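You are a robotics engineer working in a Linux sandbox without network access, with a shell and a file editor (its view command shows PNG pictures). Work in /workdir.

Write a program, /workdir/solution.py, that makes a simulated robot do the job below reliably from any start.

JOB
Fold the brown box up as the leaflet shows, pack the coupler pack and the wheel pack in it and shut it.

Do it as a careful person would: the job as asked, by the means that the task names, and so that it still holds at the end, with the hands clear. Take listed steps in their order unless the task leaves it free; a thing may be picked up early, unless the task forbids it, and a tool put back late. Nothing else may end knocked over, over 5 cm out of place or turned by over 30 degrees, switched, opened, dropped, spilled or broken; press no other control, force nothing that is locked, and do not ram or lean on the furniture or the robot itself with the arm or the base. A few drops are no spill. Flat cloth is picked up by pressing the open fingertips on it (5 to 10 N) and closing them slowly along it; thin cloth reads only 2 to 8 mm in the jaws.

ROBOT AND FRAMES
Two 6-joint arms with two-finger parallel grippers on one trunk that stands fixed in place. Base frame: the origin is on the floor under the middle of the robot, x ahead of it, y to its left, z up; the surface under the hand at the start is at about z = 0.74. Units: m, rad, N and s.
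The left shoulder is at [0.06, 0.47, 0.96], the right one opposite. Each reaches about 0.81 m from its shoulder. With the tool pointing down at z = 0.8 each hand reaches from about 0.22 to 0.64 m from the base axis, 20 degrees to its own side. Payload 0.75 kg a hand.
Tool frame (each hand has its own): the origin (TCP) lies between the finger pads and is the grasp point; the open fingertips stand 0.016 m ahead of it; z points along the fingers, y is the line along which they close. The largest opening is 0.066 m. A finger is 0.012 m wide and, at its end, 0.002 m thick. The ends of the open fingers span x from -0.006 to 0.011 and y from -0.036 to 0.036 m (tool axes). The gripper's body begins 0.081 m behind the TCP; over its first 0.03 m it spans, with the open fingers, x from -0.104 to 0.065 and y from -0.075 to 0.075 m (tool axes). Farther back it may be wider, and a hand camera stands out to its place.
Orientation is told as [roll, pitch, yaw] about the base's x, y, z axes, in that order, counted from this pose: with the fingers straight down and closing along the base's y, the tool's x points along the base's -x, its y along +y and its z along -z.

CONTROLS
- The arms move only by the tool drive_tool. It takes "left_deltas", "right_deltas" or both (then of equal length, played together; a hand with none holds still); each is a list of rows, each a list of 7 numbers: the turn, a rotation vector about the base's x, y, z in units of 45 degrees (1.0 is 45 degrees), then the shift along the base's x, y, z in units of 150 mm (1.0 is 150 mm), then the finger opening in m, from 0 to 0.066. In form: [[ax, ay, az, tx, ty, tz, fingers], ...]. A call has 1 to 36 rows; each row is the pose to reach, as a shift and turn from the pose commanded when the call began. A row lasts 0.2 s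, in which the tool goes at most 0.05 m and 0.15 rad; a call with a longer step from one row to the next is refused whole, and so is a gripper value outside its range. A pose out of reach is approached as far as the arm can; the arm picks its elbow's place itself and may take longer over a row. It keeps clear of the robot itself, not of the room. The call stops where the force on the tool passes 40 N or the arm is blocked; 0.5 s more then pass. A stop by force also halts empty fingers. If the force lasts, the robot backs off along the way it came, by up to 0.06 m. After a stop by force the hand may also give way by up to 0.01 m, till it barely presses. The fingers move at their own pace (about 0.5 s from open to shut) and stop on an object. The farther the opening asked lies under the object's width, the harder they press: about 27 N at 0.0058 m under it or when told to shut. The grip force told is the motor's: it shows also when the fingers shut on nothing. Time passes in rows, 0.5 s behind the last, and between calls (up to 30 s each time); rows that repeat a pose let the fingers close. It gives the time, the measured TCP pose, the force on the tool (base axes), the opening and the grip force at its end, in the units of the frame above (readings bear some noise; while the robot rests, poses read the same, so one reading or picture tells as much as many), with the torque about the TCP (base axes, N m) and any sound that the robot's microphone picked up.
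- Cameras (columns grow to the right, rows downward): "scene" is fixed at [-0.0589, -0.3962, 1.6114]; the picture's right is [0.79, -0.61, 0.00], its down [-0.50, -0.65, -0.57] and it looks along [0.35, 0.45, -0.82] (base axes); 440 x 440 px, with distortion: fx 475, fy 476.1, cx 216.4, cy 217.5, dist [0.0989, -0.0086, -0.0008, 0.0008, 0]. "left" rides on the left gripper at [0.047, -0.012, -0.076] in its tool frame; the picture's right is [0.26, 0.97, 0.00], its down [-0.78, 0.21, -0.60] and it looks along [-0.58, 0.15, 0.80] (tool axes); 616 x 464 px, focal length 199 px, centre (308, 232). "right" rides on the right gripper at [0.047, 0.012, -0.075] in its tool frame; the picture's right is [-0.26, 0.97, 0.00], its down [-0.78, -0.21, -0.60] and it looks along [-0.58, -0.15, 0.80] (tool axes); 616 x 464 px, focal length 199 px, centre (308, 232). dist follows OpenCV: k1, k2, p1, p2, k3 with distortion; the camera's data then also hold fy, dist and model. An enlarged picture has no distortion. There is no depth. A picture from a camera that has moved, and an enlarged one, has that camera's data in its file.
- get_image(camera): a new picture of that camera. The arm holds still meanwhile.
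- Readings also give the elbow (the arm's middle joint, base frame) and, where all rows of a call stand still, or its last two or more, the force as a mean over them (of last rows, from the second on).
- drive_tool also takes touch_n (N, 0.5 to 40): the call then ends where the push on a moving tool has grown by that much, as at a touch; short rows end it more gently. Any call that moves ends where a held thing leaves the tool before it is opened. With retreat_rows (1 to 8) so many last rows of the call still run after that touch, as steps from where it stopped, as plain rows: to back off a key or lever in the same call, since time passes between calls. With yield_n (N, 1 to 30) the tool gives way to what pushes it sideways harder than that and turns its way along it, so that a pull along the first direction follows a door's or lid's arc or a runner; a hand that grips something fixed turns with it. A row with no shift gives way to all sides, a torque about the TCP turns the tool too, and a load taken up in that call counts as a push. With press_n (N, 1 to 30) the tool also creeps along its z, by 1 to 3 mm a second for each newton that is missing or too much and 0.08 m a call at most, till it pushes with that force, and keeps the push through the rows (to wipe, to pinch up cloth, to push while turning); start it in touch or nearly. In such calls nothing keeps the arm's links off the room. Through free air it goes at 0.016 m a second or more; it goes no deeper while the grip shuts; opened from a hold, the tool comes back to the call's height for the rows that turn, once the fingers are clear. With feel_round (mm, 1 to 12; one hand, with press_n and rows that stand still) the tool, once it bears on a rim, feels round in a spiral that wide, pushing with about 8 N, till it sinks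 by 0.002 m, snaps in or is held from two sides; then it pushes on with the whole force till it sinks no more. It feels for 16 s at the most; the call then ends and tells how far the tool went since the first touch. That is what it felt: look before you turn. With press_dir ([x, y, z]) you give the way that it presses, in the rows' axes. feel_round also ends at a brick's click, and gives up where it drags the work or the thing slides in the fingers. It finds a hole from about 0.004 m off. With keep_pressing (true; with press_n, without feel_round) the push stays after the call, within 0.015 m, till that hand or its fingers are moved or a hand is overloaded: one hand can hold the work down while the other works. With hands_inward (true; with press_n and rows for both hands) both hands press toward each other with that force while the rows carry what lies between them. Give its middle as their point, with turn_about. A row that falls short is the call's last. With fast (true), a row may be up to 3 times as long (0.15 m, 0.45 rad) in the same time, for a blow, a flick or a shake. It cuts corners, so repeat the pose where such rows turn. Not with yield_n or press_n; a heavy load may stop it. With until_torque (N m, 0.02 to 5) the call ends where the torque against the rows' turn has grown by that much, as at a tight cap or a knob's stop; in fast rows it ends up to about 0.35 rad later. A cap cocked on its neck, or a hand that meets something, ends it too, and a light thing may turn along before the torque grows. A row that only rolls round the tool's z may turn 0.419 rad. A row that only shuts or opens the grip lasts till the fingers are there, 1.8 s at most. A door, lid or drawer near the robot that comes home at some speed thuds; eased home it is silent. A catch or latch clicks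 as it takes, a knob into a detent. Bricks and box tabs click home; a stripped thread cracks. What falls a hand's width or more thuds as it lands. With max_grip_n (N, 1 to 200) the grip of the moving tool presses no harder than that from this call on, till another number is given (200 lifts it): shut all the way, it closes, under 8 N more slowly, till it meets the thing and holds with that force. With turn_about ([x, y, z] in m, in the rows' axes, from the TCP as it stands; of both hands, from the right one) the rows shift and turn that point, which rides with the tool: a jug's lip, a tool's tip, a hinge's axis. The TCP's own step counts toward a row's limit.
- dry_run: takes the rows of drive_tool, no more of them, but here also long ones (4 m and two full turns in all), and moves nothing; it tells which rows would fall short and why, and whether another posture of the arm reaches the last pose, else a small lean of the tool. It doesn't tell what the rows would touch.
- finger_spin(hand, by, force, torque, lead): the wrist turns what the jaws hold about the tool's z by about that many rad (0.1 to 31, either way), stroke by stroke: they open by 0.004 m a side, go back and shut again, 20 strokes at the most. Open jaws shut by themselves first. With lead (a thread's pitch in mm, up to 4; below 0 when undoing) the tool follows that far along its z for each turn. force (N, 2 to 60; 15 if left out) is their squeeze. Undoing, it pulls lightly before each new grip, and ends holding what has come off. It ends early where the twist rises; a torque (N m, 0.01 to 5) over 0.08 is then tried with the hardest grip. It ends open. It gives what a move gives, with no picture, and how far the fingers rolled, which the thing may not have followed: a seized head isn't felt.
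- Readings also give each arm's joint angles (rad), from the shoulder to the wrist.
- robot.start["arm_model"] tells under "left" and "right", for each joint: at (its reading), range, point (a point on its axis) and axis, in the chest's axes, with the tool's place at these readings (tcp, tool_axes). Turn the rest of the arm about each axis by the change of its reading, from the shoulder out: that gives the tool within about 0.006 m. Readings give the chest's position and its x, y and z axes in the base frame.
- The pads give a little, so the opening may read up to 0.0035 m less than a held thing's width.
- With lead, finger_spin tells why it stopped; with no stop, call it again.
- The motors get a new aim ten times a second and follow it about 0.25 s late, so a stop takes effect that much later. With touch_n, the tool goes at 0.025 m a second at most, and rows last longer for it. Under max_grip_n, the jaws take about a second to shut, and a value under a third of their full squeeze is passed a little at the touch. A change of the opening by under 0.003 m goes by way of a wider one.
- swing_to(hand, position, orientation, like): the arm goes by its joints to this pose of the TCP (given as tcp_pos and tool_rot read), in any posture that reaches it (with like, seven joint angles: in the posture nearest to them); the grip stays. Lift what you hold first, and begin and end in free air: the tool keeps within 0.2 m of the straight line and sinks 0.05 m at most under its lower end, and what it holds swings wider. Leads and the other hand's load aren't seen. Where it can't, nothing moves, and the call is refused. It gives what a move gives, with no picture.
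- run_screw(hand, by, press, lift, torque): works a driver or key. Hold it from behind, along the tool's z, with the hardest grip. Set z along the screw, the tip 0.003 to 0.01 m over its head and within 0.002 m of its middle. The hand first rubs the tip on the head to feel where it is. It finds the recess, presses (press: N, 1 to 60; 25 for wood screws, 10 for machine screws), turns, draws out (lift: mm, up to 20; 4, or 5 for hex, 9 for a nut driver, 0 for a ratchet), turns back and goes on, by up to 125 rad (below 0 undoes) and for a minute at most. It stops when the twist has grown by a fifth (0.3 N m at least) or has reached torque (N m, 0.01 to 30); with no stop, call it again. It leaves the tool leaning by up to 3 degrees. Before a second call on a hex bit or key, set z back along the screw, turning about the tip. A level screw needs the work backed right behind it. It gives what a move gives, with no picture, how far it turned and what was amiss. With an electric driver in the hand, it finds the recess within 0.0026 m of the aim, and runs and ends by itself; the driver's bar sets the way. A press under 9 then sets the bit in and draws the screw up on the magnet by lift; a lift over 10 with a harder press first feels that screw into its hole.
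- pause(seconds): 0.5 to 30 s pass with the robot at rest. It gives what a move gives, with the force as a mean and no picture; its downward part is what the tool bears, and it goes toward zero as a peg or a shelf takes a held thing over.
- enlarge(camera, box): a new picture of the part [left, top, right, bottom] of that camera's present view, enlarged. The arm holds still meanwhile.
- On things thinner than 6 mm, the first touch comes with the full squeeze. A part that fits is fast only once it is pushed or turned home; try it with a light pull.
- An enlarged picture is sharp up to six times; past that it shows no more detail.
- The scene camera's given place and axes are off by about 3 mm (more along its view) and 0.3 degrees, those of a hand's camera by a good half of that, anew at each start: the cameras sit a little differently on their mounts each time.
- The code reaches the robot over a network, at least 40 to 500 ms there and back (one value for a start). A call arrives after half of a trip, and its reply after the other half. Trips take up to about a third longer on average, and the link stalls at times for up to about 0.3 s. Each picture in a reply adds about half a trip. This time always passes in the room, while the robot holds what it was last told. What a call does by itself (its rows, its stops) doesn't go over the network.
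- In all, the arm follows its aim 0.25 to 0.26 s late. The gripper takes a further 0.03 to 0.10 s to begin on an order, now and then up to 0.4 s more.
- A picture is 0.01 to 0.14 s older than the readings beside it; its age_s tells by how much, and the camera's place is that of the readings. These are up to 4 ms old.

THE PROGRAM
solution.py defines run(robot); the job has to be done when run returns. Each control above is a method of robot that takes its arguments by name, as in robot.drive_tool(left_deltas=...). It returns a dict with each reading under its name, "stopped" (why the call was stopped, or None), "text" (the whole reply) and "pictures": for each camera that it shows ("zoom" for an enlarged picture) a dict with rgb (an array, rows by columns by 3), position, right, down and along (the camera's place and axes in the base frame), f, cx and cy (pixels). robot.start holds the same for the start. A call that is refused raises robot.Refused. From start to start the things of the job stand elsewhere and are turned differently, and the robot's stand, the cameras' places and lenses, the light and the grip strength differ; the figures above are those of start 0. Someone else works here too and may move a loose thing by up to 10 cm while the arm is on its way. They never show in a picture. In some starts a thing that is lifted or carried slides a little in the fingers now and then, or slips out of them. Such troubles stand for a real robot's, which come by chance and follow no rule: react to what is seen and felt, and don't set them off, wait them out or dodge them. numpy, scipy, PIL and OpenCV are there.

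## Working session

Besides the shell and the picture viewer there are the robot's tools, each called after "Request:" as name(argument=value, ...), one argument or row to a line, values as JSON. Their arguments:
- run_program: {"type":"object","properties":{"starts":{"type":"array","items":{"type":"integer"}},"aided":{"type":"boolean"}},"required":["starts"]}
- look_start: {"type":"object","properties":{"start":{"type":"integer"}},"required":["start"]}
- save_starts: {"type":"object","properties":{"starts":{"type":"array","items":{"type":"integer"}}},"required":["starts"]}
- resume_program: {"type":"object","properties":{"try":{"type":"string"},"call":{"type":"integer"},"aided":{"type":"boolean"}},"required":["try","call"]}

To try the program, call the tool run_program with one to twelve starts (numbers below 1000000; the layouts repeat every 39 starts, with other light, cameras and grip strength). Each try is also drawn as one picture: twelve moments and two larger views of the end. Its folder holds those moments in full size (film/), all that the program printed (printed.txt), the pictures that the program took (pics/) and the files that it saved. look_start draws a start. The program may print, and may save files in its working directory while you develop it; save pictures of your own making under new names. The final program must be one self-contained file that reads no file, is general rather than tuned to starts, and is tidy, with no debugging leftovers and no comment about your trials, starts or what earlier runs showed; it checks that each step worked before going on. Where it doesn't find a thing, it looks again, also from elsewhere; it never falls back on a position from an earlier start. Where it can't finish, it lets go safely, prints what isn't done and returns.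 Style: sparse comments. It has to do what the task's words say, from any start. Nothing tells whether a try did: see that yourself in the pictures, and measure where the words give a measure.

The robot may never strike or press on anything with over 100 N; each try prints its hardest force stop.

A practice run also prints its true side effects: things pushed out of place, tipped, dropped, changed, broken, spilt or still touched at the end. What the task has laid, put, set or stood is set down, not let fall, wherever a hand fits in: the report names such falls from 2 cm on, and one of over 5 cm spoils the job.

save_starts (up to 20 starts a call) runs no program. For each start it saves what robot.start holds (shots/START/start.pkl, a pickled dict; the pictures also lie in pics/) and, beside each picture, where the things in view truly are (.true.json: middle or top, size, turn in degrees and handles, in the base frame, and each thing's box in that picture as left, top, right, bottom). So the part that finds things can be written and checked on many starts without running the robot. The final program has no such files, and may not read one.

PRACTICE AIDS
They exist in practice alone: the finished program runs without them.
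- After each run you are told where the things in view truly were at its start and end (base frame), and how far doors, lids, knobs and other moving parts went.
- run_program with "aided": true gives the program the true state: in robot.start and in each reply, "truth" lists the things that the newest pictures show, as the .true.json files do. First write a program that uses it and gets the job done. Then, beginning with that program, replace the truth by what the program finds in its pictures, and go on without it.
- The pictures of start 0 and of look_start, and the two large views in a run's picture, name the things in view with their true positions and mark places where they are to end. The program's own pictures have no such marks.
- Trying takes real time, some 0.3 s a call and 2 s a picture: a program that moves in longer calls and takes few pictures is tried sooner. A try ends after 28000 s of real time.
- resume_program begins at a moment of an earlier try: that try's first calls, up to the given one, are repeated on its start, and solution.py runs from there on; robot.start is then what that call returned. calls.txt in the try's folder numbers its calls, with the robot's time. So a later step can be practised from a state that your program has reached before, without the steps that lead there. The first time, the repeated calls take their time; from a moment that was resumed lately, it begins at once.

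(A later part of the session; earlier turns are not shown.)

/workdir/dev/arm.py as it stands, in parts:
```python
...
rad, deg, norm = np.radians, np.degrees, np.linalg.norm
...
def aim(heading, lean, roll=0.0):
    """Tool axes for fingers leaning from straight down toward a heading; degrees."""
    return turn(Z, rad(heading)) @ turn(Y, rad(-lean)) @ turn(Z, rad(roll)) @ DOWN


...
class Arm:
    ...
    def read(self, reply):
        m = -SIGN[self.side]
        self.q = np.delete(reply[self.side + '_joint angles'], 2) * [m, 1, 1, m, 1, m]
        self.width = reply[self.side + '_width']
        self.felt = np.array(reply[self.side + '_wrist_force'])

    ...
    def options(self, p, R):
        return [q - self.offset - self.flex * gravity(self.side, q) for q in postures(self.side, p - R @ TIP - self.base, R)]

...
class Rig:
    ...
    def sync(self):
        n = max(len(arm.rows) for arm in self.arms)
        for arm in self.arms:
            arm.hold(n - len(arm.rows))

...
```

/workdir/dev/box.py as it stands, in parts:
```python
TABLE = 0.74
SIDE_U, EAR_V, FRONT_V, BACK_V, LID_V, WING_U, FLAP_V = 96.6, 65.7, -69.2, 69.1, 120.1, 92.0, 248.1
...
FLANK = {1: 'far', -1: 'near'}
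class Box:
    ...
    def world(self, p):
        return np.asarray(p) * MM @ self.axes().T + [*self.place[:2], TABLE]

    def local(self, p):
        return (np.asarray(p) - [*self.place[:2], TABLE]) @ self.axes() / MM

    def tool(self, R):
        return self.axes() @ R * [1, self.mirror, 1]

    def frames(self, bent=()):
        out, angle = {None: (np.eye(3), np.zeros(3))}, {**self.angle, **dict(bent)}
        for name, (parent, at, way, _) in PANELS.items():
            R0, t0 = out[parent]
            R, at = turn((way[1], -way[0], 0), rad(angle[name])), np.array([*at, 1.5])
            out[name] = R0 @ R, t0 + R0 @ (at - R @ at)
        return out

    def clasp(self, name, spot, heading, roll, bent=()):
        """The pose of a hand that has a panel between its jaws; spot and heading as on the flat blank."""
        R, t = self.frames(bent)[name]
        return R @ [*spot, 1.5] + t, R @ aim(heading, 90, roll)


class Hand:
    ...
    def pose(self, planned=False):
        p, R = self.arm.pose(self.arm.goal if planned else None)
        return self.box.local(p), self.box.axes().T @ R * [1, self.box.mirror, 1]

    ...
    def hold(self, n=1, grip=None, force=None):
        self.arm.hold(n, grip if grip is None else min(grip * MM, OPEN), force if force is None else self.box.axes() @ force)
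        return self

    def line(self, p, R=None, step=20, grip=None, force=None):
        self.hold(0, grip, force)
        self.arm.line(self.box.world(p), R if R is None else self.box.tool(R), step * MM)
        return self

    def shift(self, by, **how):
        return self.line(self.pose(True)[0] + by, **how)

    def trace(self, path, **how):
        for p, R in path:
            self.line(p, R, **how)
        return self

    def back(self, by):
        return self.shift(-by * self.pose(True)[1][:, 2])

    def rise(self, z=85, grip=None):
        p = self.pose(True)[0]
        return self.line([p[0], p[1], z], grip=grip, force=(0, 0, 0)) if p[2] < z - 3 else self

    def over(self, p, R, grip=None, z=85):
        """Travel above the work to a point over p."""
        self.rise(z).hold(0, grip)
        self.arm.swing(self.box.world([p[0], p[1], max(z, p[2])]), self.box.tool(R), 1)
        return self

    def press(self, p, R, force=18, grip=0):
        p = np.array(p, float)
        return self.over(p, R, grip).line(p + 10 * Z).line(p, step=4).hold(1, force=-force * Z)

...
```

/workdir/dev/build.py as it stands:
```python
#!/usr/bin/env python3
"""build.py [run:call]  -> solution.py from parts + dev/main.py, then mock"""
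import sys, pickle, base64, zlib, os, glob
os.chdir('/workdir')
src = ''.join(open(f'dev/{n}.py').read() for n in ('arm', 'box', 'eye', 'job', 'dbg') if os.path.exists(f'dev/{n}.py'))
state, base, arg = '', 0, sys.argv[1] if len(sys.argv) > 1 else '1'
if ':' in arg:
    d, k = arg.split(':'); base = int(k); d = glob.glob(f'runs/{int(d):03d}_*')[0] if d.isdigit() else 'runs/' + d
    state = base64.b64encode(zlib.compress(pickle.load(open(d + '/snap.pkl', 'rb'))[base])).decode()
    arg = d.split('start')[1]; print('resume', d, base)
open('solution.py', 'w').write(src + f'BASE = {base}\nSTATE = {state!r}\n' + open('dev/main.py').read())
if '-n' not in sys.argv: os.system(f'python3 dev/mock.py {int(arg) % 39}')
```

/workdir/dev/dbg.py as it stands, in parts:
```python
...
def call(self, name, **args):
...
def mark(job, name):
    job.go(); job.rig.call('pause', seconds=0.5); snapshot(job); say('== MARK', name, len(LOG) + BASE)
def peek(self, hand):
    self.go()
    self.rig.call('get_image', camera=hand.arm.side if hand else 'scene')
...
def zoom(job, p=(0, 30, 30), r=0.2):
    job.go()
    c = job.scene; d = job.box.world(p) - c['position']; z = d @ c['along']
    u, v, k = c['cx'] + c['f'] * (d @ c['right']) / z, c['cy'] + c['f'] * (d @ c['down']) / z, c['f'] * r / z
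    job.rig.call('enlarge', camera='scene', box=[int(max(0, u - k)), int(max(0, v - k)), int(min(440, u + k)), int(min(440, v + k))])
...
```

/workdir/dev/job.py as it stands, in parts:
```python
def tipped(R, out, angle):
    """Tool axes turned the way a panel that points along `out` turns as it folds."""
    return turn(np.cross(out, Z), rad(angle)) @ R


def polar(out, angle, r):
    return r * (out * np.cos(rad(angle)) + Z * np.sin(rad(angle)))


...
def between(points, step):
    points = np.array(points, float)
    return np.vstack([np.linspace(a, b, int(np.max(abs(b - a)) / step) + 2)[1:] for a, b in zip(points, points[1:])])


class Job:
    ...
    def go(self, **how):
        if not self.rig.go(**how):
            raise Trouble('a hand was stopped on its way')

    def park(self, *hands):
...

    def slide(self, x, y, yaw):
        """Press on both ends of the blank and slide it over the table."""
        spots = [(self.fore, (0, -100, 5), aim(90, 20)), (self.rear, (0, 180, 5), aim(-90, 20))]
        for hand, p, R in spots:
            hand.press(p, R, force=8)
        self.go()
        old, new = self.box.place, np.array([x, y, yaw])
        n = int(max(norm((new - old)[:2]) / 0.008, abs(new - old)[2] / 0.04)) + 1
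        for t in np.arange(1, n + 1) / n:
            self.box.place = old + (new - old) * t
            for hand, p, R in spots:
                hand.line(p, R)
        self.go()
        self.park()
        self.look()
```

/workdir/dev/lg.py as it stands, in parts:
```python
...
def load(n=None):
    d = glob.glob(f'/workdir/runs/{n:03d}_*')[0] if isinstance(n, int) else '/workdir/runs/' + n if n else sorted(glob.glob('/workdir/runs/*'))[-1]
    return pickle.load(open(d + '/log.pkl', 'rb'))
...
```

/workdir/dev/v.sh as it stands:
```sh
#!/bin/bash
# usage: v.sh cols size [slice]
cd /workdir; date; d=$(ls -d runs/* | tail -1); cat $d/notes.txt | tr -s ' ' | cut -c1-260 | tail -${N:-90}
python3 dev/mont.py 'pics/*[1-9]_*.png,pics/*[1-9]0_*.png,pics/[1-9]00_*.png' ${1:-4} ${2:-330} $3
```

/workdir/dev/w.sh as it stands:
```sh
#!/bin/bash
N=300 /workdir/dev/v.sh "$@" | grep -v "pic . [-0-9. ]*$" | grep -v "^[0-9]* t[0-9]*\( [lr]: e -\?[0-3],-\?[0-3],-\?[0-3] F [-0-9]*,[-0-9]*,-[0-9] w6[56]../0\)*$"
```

View /workdir/dev/a.png

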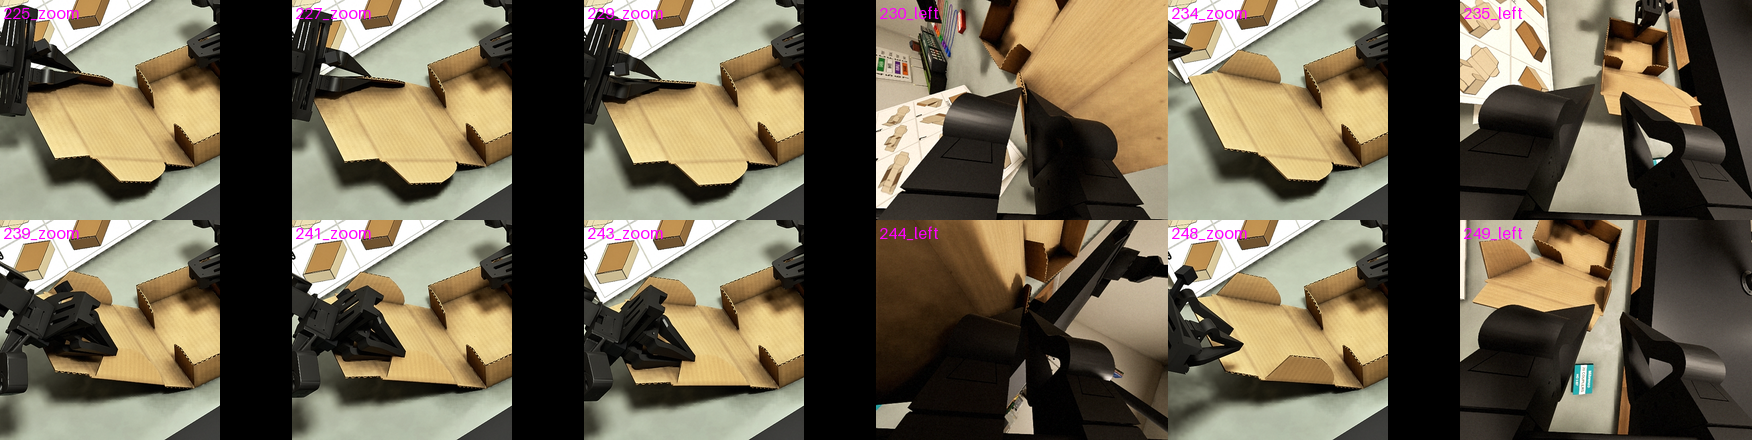

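```bash
cd /workdir; python3 - <<'E'
s=open('dev/job.py').read()
s=s.replace('''    def slide(self, x, y, yaw):''','''    def hold_front(self):
        p, R = (0, FRONT_V + 3.3, 16), aim(90, 0, -90)
        self.fore.over(p, R, 26).line(p)
        self.go()
        self.fore.hold(3, grip=0).hold(1, force=-8 * Z)

    def raise_back(self):
        """Tip the box so that the lid comes off the table, take the lid and stand it upright."""
        fore, rear, hinge, held = self.fore, self.rear, FRONT_V * Y, self.fore.pose(True)

        def rocked(p, R, by):
            return hinge + tipped(p - hinge, Y, by), tipped(R, Y, by)

        def lid(back, by=0):
            p, R = self.box.clasp('lid', (0, 225), -90, 90, {'back': back, 'lid': 0})
            return rocked(p, tipped(R, Y, max(30 - back - by, 0)), by)
        start = self.box.angle['back']
        tilt = max(20 - start, 0)
        fore.trace((rocked(*held, a) for a in np.linspace(0, tilt, 6)), force=(0, 0, 0))
        p, R = lid(start, tilt)
        rear.over(p - 95 * R[:, 2], R, 66, z=130)
        self.rig.sync()
        rear.line(p)
        self.go()
        rear.hold(3, grip=0)
        for t in np.linspace(0, 1, 6):
            self.rig.sync()
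            fore.line(*rocked(*held, tilt - tilt * t))
            rear.line(*lid(start + (35 - start) * t, tilt - tilt * t))
        fore.hold(1, force=-8 * Z)
        rear.trace(lid(a) for a in np.linspace(35, 94, 10)).hold(20)
        self.peek(rear)
        rear.trace(lid(a) for a in np.linspace(94, 43, 8)).hold(2, grip=50).back(95)

    def fold_wing(self, s):
        hand, name = self.rear, FLANK[s] + ' wing'

        def at(a):
            return self.box.clasp(name, (s * 126, 207), -90 - s * np.interp(a, [60, 145], [0, 33]), -90 * s, {name: a})
        start = max(self.box.angle[name], 20)
        p, R = at(self.box.angle[name])[0], at(start)[1]
        hand.over(p - 100 * R[:, 2], R, 50).line(p)
        self.go()
        hand.hold(2, grip=0).trace(at(a) for a in np.linspace(start, 160, 15))
        self.peek(hand)
        self.zoom((0, 150, 80))
        self.rig.call('pause', seconds=6)
        hand.trace(at(a) for a in np.linspace(160, 98, 7)).hold(2, grip=30).back(100)

    def fold_flap(self, to):
        hand, angle = self.rear, self.box.angle

        def at(back, flap):
            return self.box.clasp('flap', (0, 270), -90, 90, {'back': back, 'flap': flap})
        now = angle['back'], angle['flap']
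        p, R = at(*now)
        hand.over(p - 50 * R[:, 2], R, 50).line(p)
        self.go()
        hand.hold(2, grip=0).trace(at(*a) for a in between([now, (20, to)], 8))
        self.peek(hand)
        self.zoom((0, 150, 80))
        self.rig.call('pause', seconds=3)
        hand.trace(at(*a) for a in between([(20, to), (now[0] - 3, to - 52)], 8)).hold(2, grip=40).back(50)

    def slide(self, x, y, yaw):''')
open('dev/job.py','w').write(s)
E
cat > dev/main.py <<'E'
Job.look = true_look
def main(job):
    fore, rear, box = job.fore, job.rear, job.box
    Zm = lambda: job.zoom((0, 150, 80), 0.2)
    for s in (1, -1):
        job.fold_wing(s); Zm()
    job.look(rear); mark(job, 'wings')
    job.fold_flap(120); Zm()
    job.look(rear); mark(job, 'flap')
E
dev/build.py 40:176
```

```text
mock ok, 62 s
resume runs/040_start1 176
```

Request:
resume_program(
  try="040_start1",
  call=176,
  aided=true,
)

```text
start 1: the program ran to its end; ended at 471 s after 25 calls; force stops 0; side effects: spares box front is still touched; spares box inner is still touched; picture: runs/043_start1/film.png
truly, at the start (base frame, m): brown box middle [0.357, -0.009, 0.741], turned -8.0 degrees; coupler pack middle [0.313, 0.369, 0.748], turned 94.0 degrees; brown box inside top [0.357, -0.008, 0.743], turned -8.0 degrees; wheel pack middle [0.481, -0.398, 0.748], turned 45.0 degrees; brown box inner wall middle [0.337, -0.16, 0.741], turned to -0.0 degrees (shut 90.0, open 0.0); brown box right front ear middle [0.465, -0.12, 0.741], turned to -0.0 degrees (shut 90.0, open 0.0); brown box wall top middle [0.34, -0.132, 0.741], turned to -0.0 degrees (shut 90.0, open 0.0); brown box front wall middle [0.344, -0.103, 0.741], turned to -0.0 degrees (shut 90.0,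 open 0.0); brown box back wall middle [0.37, 0.084, 0.741], turned to -0.0 degrees (shut 90.0, open 0.0); brown box lid middle [0.382, 0.173, 0.741], turned to -0.0 degrees (shut 90.0, open 0.0); brown box right side middle [0.478, -0.026, 0.741], turned to 0.0 degrees (shut 90.0, open 0.0); brown box left back ear middle [0.249, 0.1, 0.741], turned to 0.0 degrees (shut 90.0, open 0.0); brown box left lid wing middle [0.272, 0.191, 0.741], turned to 0.0 degrees (shut 90.0, open 0.0); brown box left front ear middle [0.223, -0.087, 0.741], turned to -0.0 degrees (shut 90.0, open 0.0); brown box lid flap middle [0.393, 0.257, 0.741], turned to 0.0 degrees (shut 90.0, open 0.0); brown box left side middle [0.236, 0.007, 0.741], turned to 0.0 degrees (shut 90.0, open 0.0)
truly, at the end (base frame, m): brown box middle [0.369, -0.007, 0.741], turned -6.0 degrees; coupler pack middle [0.313, 0.369, 0.748], turned 94.0 degrees; brown box inside top [0.369, -0.006, 0.743], turned -6.0 degrees; wheel pack middle [0.481, -0.398, 0.748], turned 45.0 degrees; brown box inner wall middle [0.363, -0.07, 0.768], turned to 99.9 degrees (shut 90.0, open 0.0); brown box front wall middle [0.362, -0.076, 0.767], turned to 89.6 degrees (shut 90.0, open 0.0); brown box wall top middle [0.362, -0.073, 0.793], turned to 80.5 degrees (shut 90.0, open 0.0); brown box lid flap middle [0.391, 0.208, 0.859], turned to 66.4 degrees (shut 90.0, open 0.0); brown box right side middle [0.465, -0.017, 0.767], turned to 89.3 degrees (shut 90.0, open 0.0); brown box left side middle [0.273, 0.003, 0.767], turned to 89.3 degrees (shut 90.0, open 0.0); brown box lid middle [0.386, 0.158, 0.804], turned to -0.1 degrees (shut 90.0, open 0.0); brown box right lid wing middle [0.476, 0.141, 0.822], turned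 to 90.8 degrees (shut 90.0, open 0.0); brown box right back ear middle [0.444, 0.051, 0.767], turned to 89.3 degrees (shut 90.0, open 0.0); brown box left back ear middle [0.308, 0.066, 0.767], turned to 88.8 degrees (shut 90.0, open 0.0); brown box left lid wing middle [0.294, 0.159, 0.822], turned to 90.8 degrees (shut 90.0, open 0.0); brown box back wall middle [0.378, 0.083, 0.755], turned to 32.9 degrees (shut 90.0, open 0.0)
truly, parts that move: brown box inner wall turns from 90 (shut) to 0 (open) degrees: -0 at the start, -0 to 100.3 on the way, 99.9 at the end; brown box right front ear turns from 90 (shut) to 0 (open) degrees: -0 at the start, -0 to -0 on the way, -0 at the end; brown box wall top turns from 90 (shut) to 0 (open) degrees: -0 at the start, -0 to 80.5 on the way, 80.5 at the end; brown box front wall turns from 90 (shut) to 0 (open) degrees: -0 at the start, -0 to 90 on the way, 89.6 at the end; brown box back wall turns from 90 (shut) to 0 (open) degrees: -0 at the start, -0 to 40.2 on the way, 32.9 at the end; brown box lid turns from 90 (shut) to 0 (open) degrees: -0 at the start, -3.6 to 0.4 on the way, -0.1 at the end; brown box right side turns from 90 (shut) to 0 (open) degrees: 0 at the start, 0 to 89.4 on the way, 89.3 at the end; brown box left back ear turns from 90 (shut) to 0 (open) degrees: 0 at the start, 0 to 88.9 on the way, 88.8 at the end
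```

```bash
cd /workdir; dev/w.sh 6 220
```

```text
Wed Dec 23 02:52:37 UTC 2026
177 t410 l: e 1,-2,3 F -9,4,3 w49.8/0
178 t417 l: e 4,3,1 F 2,1,4 w2.7/30
 179 pic l 369 -8 -5.8 lid=-4 fw=153 flap=-45
182 t429 l: e 1,0,2 F 1,-1,-5 w29.9/0
 183 pic s 370 -8 -6.4 lid=-2 fw=91 flap=-23
184 t432 l: e 0,-0,0 F -4,4,3 w50.0/0
185 t440 l: e 2,-0,2 F -7,3,0 w2.6/30
 186 pic l 369 -7 -6.0 t1 ns=89 back=38 nw=154 flap=-46
 187 pic s 369 -7 -6.0 t1 
189 t451 l: e 2,-1,-0 F 0,-0,-6 w29.9/0
 190 pic s 368 -7 -5.5 back=40 nw=91 flap=-25
== MARK wings 192
193 t458 l: e 1,-1,1 F 2,-0,3 w50.0/0
194 t463 l: e 2,-3,4 F -5,8,2 w1.9/30
 195 pic l 369 -7 -5.9 back=19 lid=0 flap=117
198 t470 l: e 1,-2,1 F 2,0,-5 w39.9/0
 199 pic s 369 -7 -5.8 back=33 flap=66
== MARK flap 201
11
```

View /workdir/dev/a.png

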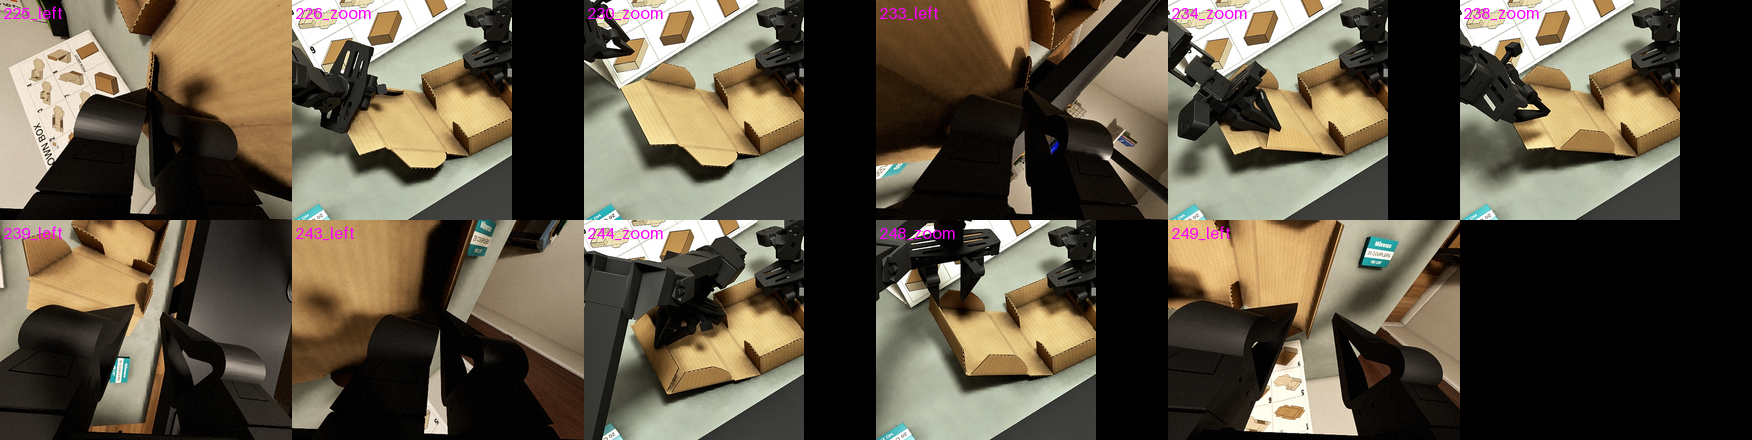

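```bash
cd /workdir; python3 - <<'E'
import json,glob,numpy as np
out=[]
for k in range(39):
    T={t['name']:t for f in glob.glob(f'shots/{k}/pics/*.true.json') for t in json.load(open(f))['things']}
    S={t['name'] for t in json.load(open(f'shots/{k}/pics/000_scene.true.json'))['things']}
    row=f"{k}: "
    b=T.get('brown box'); row+=f"{b['centre'][0]:.2f},{b['centre'][1]:.2f},{b['yaw']:.0f} " if b else 'nobox '
    for n,s in (('coupler pack',1),('wheel pack',-1)):
        if n in T:
            c=T[n]['centre']; row+=f"| {c[0]:.2f},{c[1]:.2f} d{np.hypot(c[0]-0.06,c[1]-0.47*s):.2f}{'' if n in S else '*'} "
        else: row+='| none '
    out.append(row)
for i in range(0,39,2): print(' ; '.join(out[i:i+2]))
E
```

```text
0: 0.33,-0.07,9 | 0.41,0.41 d0.36 | 0.34,-0.34 d0.31  ; 1: 0.36,-0.01,-8 | 0.31,0.37 d0.27 | 0.48,-0.40 d0.43 
2: 0.43,0.01,-174 | 0.41,0.30 d0.39 | 0.33,-0.34 d0.30  ; 3: 0.35,-0.06,-13 | 0.37,0.33 d0.34 | 0.40,-0.37 d0.36 
4: 0.40,0.01,-23 | 0.35,0.33 d0.32 | 0.42,-0.28 d0.41  ; 5: 0.35,-0.11,-38 | 0.48,0.22 d0.49 | 0.54,-0.30 d0.51 
6: 0.30,-0.09,7 | 0.36,0.31 d0.34 | 0.51,-0.39 d0.46  ; 7: 0.41,-0.18,-2 | 0.37,0.24 d0.39 | 0.63,-0.48 d0.57 
8: 0.42,-0.02,11 | 0.47,0.35 d0.43 | 0.45,-0.30 d0.42  ; 9: 0.36,-0.13,4 | 0.40,0.29 d0.39 | 0.38,-0.39 d0.33 
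10: 0.43,-0.05,-9 | 0.41,0.35 d0.37 | 0.47,-0.36 d0.42  ; 11: 0.39,-0.01,13 | 0.35,0.40 d0.30 | 0.40,-0.43 d0.34 
12: 0.41,-0.06,22 | 0.33,0.36 d0.29 | 0.35,-0.27 d0.35  ; 13: 0.37,-0.09,-6 | 0.57,0.26 d0.55 | 0.33,-0.37 d0.28 
14: 0.38,-0.02,18 | 0.32,0.51 d0.26 | 0.30,-0.32 d0.28  ; 15: 0.29,-0.06,-18 | 0.32,0.29 d0.32 | 0.42,-0.43 d0.36 
16: 0.45,-0.03,1 | 0.53,0.35 d0.48 | 0.38,-0.30 d0.36  ; 17: 0.39,-0.11,37 | 0.54,0.41 d0.48 | 0.42,-0.46 d0.36 
18: 0.42,-0.04,9 | 0.31,0.39 d0.27 | 0.37,-0.31 d0.35  ; 19: 0.28,-0.06,10 | 0.44,0.31 d0.41 | 0.39,-0.34 d0.35 
20: 0.34,0.05,-13 | 0.53,0.35 d0.49 | 0.46,-0.33 d0.42  ; 21: 0.36,-0.07,5 | 0.31,0.29 d0.31 | 0.33,-0.32 d0.31 
22: 0.42,-0.06,165 | 0.47,0.28 d0.45 | 0.38,-0.45 d0.32  ; 23: 0.39,-0.01,16 | 0.32,0.37 d0.28 | 0.39,-0.35 d0.35 
24: 0.36,-0.10,8 | 0.40,0.31 d0.38 | 0.43,-0.44 d0.37  ; 25: 0.34,-0.02,-11 | 0.32,0.50 d0.27 | 0.46,-0.33 d0.42 
26: 0.32,-0.12,-24 | 0.39,0.27 d0.39 | 0.34,-0.41 d0.29  ; 27: 0.34,-0.01,-13 | 0.59,0.35 d0.54 | 0.47,-0.42 d0.42 
28: 0.36,-0.07,-36 | 0.57,0.31 d0.53 | 0.30,-0.35 d0.27  ; 29: 0.44,-0.11,27 | 0.51,0.36 d0.46 | 0.39,-0.40 d0.34 
30: 0.43,-0.12,27 | 0.48,0.33 d0.45 | 0.44,-0.41 d0.38  ; 31: 0.42,-0.18,-15 | 0.34,0.31 d0.32 | 0.29,-0.41 d0.24 
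32: 0.38,-0.00,-8 | 0.40,0.36 d0.36 | 0.27,-0.24 d0.31  ; 33: 0.37,-0.15,1 | 0.30,0.26 d0.32 | 0.51,-0.34 d0.46 
34: 0.39,-0.10,-3 | 0.48,0.30 d0.45 | 0.62,-0.41 d0.57  ; 35: 0.36,-0.04,35 | 0.40,0.34 d0.36 | 0.32,-0.35 d0.29 
36: 0.39,0.03,-25 | 0.57,0.38 d0.52 | 0.32,-0.22 d0.36  ; 37: 0.29,-0.10,4 | 0.33,0.28 d0.33 | 0.37,-0.38 d0.32 
38: 0.46,-0.09,-3 | 0.29,0.38 d0.25 | 0.42,-0.34 d0.38 
```

```bash
cd /workdir; python3 - <<'E'
s=open('dev/job.py').read()
s=s.replace("(s * 126, 207), -90 - s * np.interp(a, [60, 145], [0, 33])","(s * 126, 209), -90 - s * np.interp(a, [60, 145], [0, 28])")
s=s.replace('''    def slide(self, x, y, yaw):''','''    def let_go_front(self):
        self.fore.hold(2, force=(0, 0, 0))
        self.go()
        self.fore.hold(2, grip=26).rise()

    def shut_lid(self):
        """Carry the lid over with one finger while the other backs the box; the front hand tucks the flap in."""
        fore, rear, angle = self.fore, self.rear, self.box.angle

        def behind(along, back, lid):
            R, t = self.box.frames({'back': back, 'lid': lid})['lid']
            p = R @ [0, LID_V + along, 0] + t
            lean = min(deg(np.arccos(np.clip((BACK_V + 2 - p[1]) / 66, 0, 1))), 48)
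            return p - polar(-Y, lean, 34), aim(-90, lean, 90)

        def before(lid, flap):
            R, t = self.box.frames({'back': 90, 'lid': lid, 'flap': flap})['flap']
            return R @ [0, FLAP_V + 22, -3] + t
        fore.press((0, FRONT_V + 3, 58), aim(90, 40), 12, grip=66)
        start = 112, angle['back'] - 10, angle['lid']
        p, R = behind(*start)
        rear.over(p + 50 * Y, R, 66, z=170).line(p + 50 * Y).line(p)
        self.zoom((0, 80, 60))
        rear.trace(behind(*a) for a in between([start, (112, 62, 10), (56, 75, 10), (56, 91, 35), (56, 91, 52)], 8))
        self.zoom((0, 80, 60))
        fore.hold(1, force=(0, 0, 0)).shift((0, -5, 6)).line((0, -105, 72)).line(before(62, 60) - 25 * Y)
        self.rig.sync()
        rear.line(*behind(56, 91, 62), step=4)
        self.zoom((0, 0, 60), 0.14)
        self.peek(fore)
        for flap in np.linspace(60, 112, 6):
            fore.line(before(62, flap), force=(flap - 60) / 12 * Y)
        self.zoom((0, 0, 60), 0.14)
        self.peek(fore)
        for lid in np.linspace(62, 76, 7):
            fore.line(before(lid, 112))
            rear.line(*behind(56, 91, lid))
        self.zoom((0, 0, 60), 0.14)
        self.peek(fore)
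        fore.shift((0, -25, 10), force=(0, 0, 0))
        for lid in np.linspace(76, 90, 7):
            rear.line(*behind(56, 91, lid), force=-6 * Z)
        self.zoom((0, 0, 60), 0.14)
        self.peek(fore)
        fore.press((0, -45, 58), aim(90, 35), 15, grip=66)
        self.peek(fore)
        self.rig.call('pause', seconds=10)

    def carry(self, hand, pack, to):
        p = self.box.local([*pack[:2], TABLE]) + 4 * Z
        heading = deg(pack[2] - self.box.place[2]) * self.box.mirror
        R = min((aim(heading + k, 0) for k in (0, 180)), key=lambda R: abs(hand.arm.options(self.box.world(p), self.box.tool(R))[0][5]))
        hand.over(p, R, 66, z=170).line(p + 40 * Z)
        self.peek(hand)
        hand.line(p, step=10)
        self.go()
        hand.hold(3, grip=0)
        self.peek(hand)
        to = np.array([*to, 7])
        R = min((aim(k, 0) for k in (90, -90)), key=lambda R: abs(hand.arm.options(self.box.world(to), self.box.tool(R))[0][5] - hand.arm.q[5]))
        hand.over(to, R, z=170 if hand is self.rear else 75).line(to + 15 * Z)
        self.peek(hand)
        hand.line(to, step=4).hold(1, force=-3 * Z)
        self.peek(hand)
        hand.hold(2, grip=57, force=(0, 0, 0)).rise()

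    def slide(self, x, y, yaw):''')
open('dev/job.py','w').write(s)
E
cat > dev/main.py <<'E'
Job.look = true_look
def main(job):
    fore, rear, box = job.fore, job.rear, job.box
    job.let_go_front(); rear.over((0, 330, 170), aim(-90, 10))
    job.carry(fore, (0.481, -0.398, rad(45)), (35, -3))
    fore.over((0, -200, 130), aim(90, 30))
    job.carry(rear, (0.313, 0.369, rad(94)), (-35, 0))
    rear.over((0, 300, 170), aim(-90, 30), z=170); job.zoom()
    job.look(); mark(job, 'packed')
    job.shut_lid()
    job.park(); job.zoom(); job.look()
    job.rig.call('pause', seconds=10); job.zoom()
    mark(job, 'shut')
E
dev/build.py 43:201
```

```text
mock ok, 90 s
resume runs/043_start1 201
```

Request:
resume_program(
  try="043_start1",
  call=201,
  aided=true,
)

```text
start 1: the program ran to its end; ended at 565 s after 51 calls; force stops 0; side effects: none; picture: runs/044_start1/film.png
truly, at the start (base frame, m): brown box middle [0.357, -0.009, 0.741], turned -8.0 degrees; coupler pack middle [0.313, 0.369, 0.748], turned 94.0 degrees; brown box inside top [0.357, -0.008, 0.743], turned -8.0 degrees; wheel pack middle [0.481, -0.398, 0.748], turned 45.0 degrees; brown box inner wall middle [0.337, -0.16, 0.741], turned to -0.0 degrees (shut 90.0, open 0.0); brown box right front ear middle [0.465, -0.12, 0.741], turned to -0.0 degrees (shut 90.0, open 0.0); brown box wall top middle [0.34, -0.132, 0.741], turned to -0.0 degrees (shut 90.0, open 0.0); brown box front wall middle [0.344, -0.103, 0.741], turned to -0.0 degrees (shut 90.0, open 0.0); brown box back wall middle [0.37, 0.084, 0.741], turned to -0.0 degrees (shut 90.0, open 0.0); brown box lid middle [0.382, 0.173, 0.741], turned to -0.0 degrees (shut 90.0, open 0.0); brown box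 right side middle [0.478, -0.026, 0.741], turned to 0.0 degrees (shut 90.0, open 0.0); brown box left back ear middle [0.249, 0.1, 0.741], turned to 0.0 degrees (shut 90.0, open 0.0); brown box left lid wing middle [0.272, 0.191, 0.741], turned to 0.0 degrees (shut 90.0, open 0.0); brown box left front ear middle [0.223, -0.087, 0.741], turned to -0.0 degrees (shut 90.0, open 0.0); brown box lid flap middle [0.393, 0.257, 0.741], turned to 0.0 degrees (shut 90.0, open 0.0); brown box left side middle [0.236, 0.007, 0.741], turned to 0.0 degrees (shut 90.0, open 0.0)
truly, at the end (base frame, m): brown box middle [0.367, -0.012, 0.741], turned -6.0 degrees; brown box wall top middle [0.36, -0.078, 0.793], turned to 80.1 degrees (shut 90.0, open 0.0); brown box front wall middle [0.36, -0.081, 0.767], turned to 89.5 degrees (shut 90.0, open 0.0); brown box inner wall middle [0.361, -0.074, 0.769], turned to 99.0 degrees (shut 90.0, open 0.0); brown box lid flap middle [0.361, -0.069, 0.768], turned to 86.0 degrees (shut 90.0, open 0.0); brown box lid middle [0.368, -0.005, 0.791], turned to 93.7 degrees (shut 90.0, open 0.0); brown box back wall middle [0.375, 0.058, 0.767], turned to 87.6 degrees (shut 90.0, open 0.0); brown box right lid wing middle [0.459, -0.017, 0.772], turned to 90.0 degrees (shut 90.0, open 0.0); brown box left lid wing middle [0.276, 0.002, 0.772], turned to 90.0 degrees (shut 90.0, open 0.0); brown box right side middle [0.463, -0.022, 0.767], turned to 89.7 degrees (shut 90.0, open 0.0); brown box left side middle [0.271, -0.002, 0.767], turned to 89.7 degrees (shut 90.0, open 0.0); brown box left back ear middle [0.306, 0.061, 0.767], turned to 89.5 degrees (shut 90.0, open 0.0); box leaflet middle [0.737, 0.017, 0.873], turned -79.0 degrees
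truly, parts that move: brown box inner wall turns from 90 (shut) to 0 (open) degrees: -0 at the start, -0 to 100.3 on the way, 99 at the end; brown box right front ear turns from 90 (shut) to 0 (open) degrees: -0 at the start, -0 to -0 on the way, -0 at the end; brown box wall top turns from 90 (shut) to 0 (open) degrees: -0 at the start, -0 to 80.5 on the way, 80.1 at the end; brown box front wall turns from 90 (shut) to 0 (open) degrees: -0 at the start, -0 to 90 on the way, 89.5 at the end; brown box back wall turns from 90 (shut) to 0 (open) degrees: -0 at the start, -0 to 90.5 on the way, 87.6 at the end; brown box lid turns from 90 (shut) to 0 (open) degrees: -0 at the start, -3.6 to 94.3 on the way, 93.7 at the end; brown box right side turns from 90 (shut) to 0 (open) degrees: 0 at the start, 0 to 89.7 on the way, 89.7 at the end; brown box left back ear turns from 90 (shut) to 0 (open) degrees: 0 at the start, 0 to 90.9 on the way, 89.5 at the end
```

```bash
cd /workdir; dev/w.sh 6 230
```

```text
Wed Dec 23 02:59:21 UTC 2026
202 t472 r: e 0,2,3 F -3,-4,3 w8.3/30
204 t481 l: e -0,-1,1 F 5,-3,-2 w39.9/0 r: e -0,-2,1 F 1,0,2 w66.0/0
206 t483 r: e -1,-2,1 F 1,0,3 w66.0/0
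207 t484 r: e -0,-2,1 F -5,-1,4 w49.0/29
209 t488 r: e -0,0,2 F 0,2,2 w49.0/30
 210 pic r 369 -7 -5.7 inner=99
211 t490 r: e -1,1,1 F 4,6,10 w49.0/30
213 t495 l: e 1,-1,0 F 0,-0,5 w66.0/0 r: e -1,-0,-0 F 7,4,-3 w57.0/0
215 t497 l: e 1,-1,0 F 2,-1,4 w66.0/0
216 t498 l: e 1,-1,-0 F 3,-1,6 w48.1/30
218 t506 l: e 0,-1,4 F 1,-2,3 w48.1/30
220 t507 l: e -1,-0,-1 F 0,-0,7 w48.1/30
222 t513 l: e 1,-1,0 F 9,-2,-0 w57.1/0
== MARK packed 226
227 t520 l: e 1,-1,1 F -6,2,4 w66.0/0 r: e -3,-4,-7 F 2,0,10 w66.0/0
229 t526 l: e 3,1,3 F -6,7,4 w66.0/0
 230 pic s 369 -8 -5.9 back=90 lid=49
231 t528 l: e 3,-2,5 F -6,7,4 w66.0/0 r: e 0,0,0 F -0,0,-6 w66.0/0
 232 pic s 369 -13 -5.9 lid=55
234 t530 r: e 2,2,3 F -4,-10,3 w66.0/0
 235 pic s 369 -13 -5.9 flap=122
237 t532 l: e 3,-3,7 F -6,8,4 w66.0/0 r: e -0,1,3 F 0,-1,3 w66.0/0
 238 pic s 369 -13 -5.9 lid=69 flap=121
240 t535 l: e 0,0,0 F -5,6,8 w66.0/0 r: e -2,-1,-0 F 6,5,-5 w66.0/0
 241 pic s 367 -12 -5.9 back=88 lid=94 flap=86
243 t537 r: e -5,-4,-7 F 3,2,12 w66.0/1
 244 pic r 367 -12 -5.8 fbe=91 nbe=91
 247 pic s 367 -12 -6.0 fbe=90 nbe=90
== MARK shut 252
26
```

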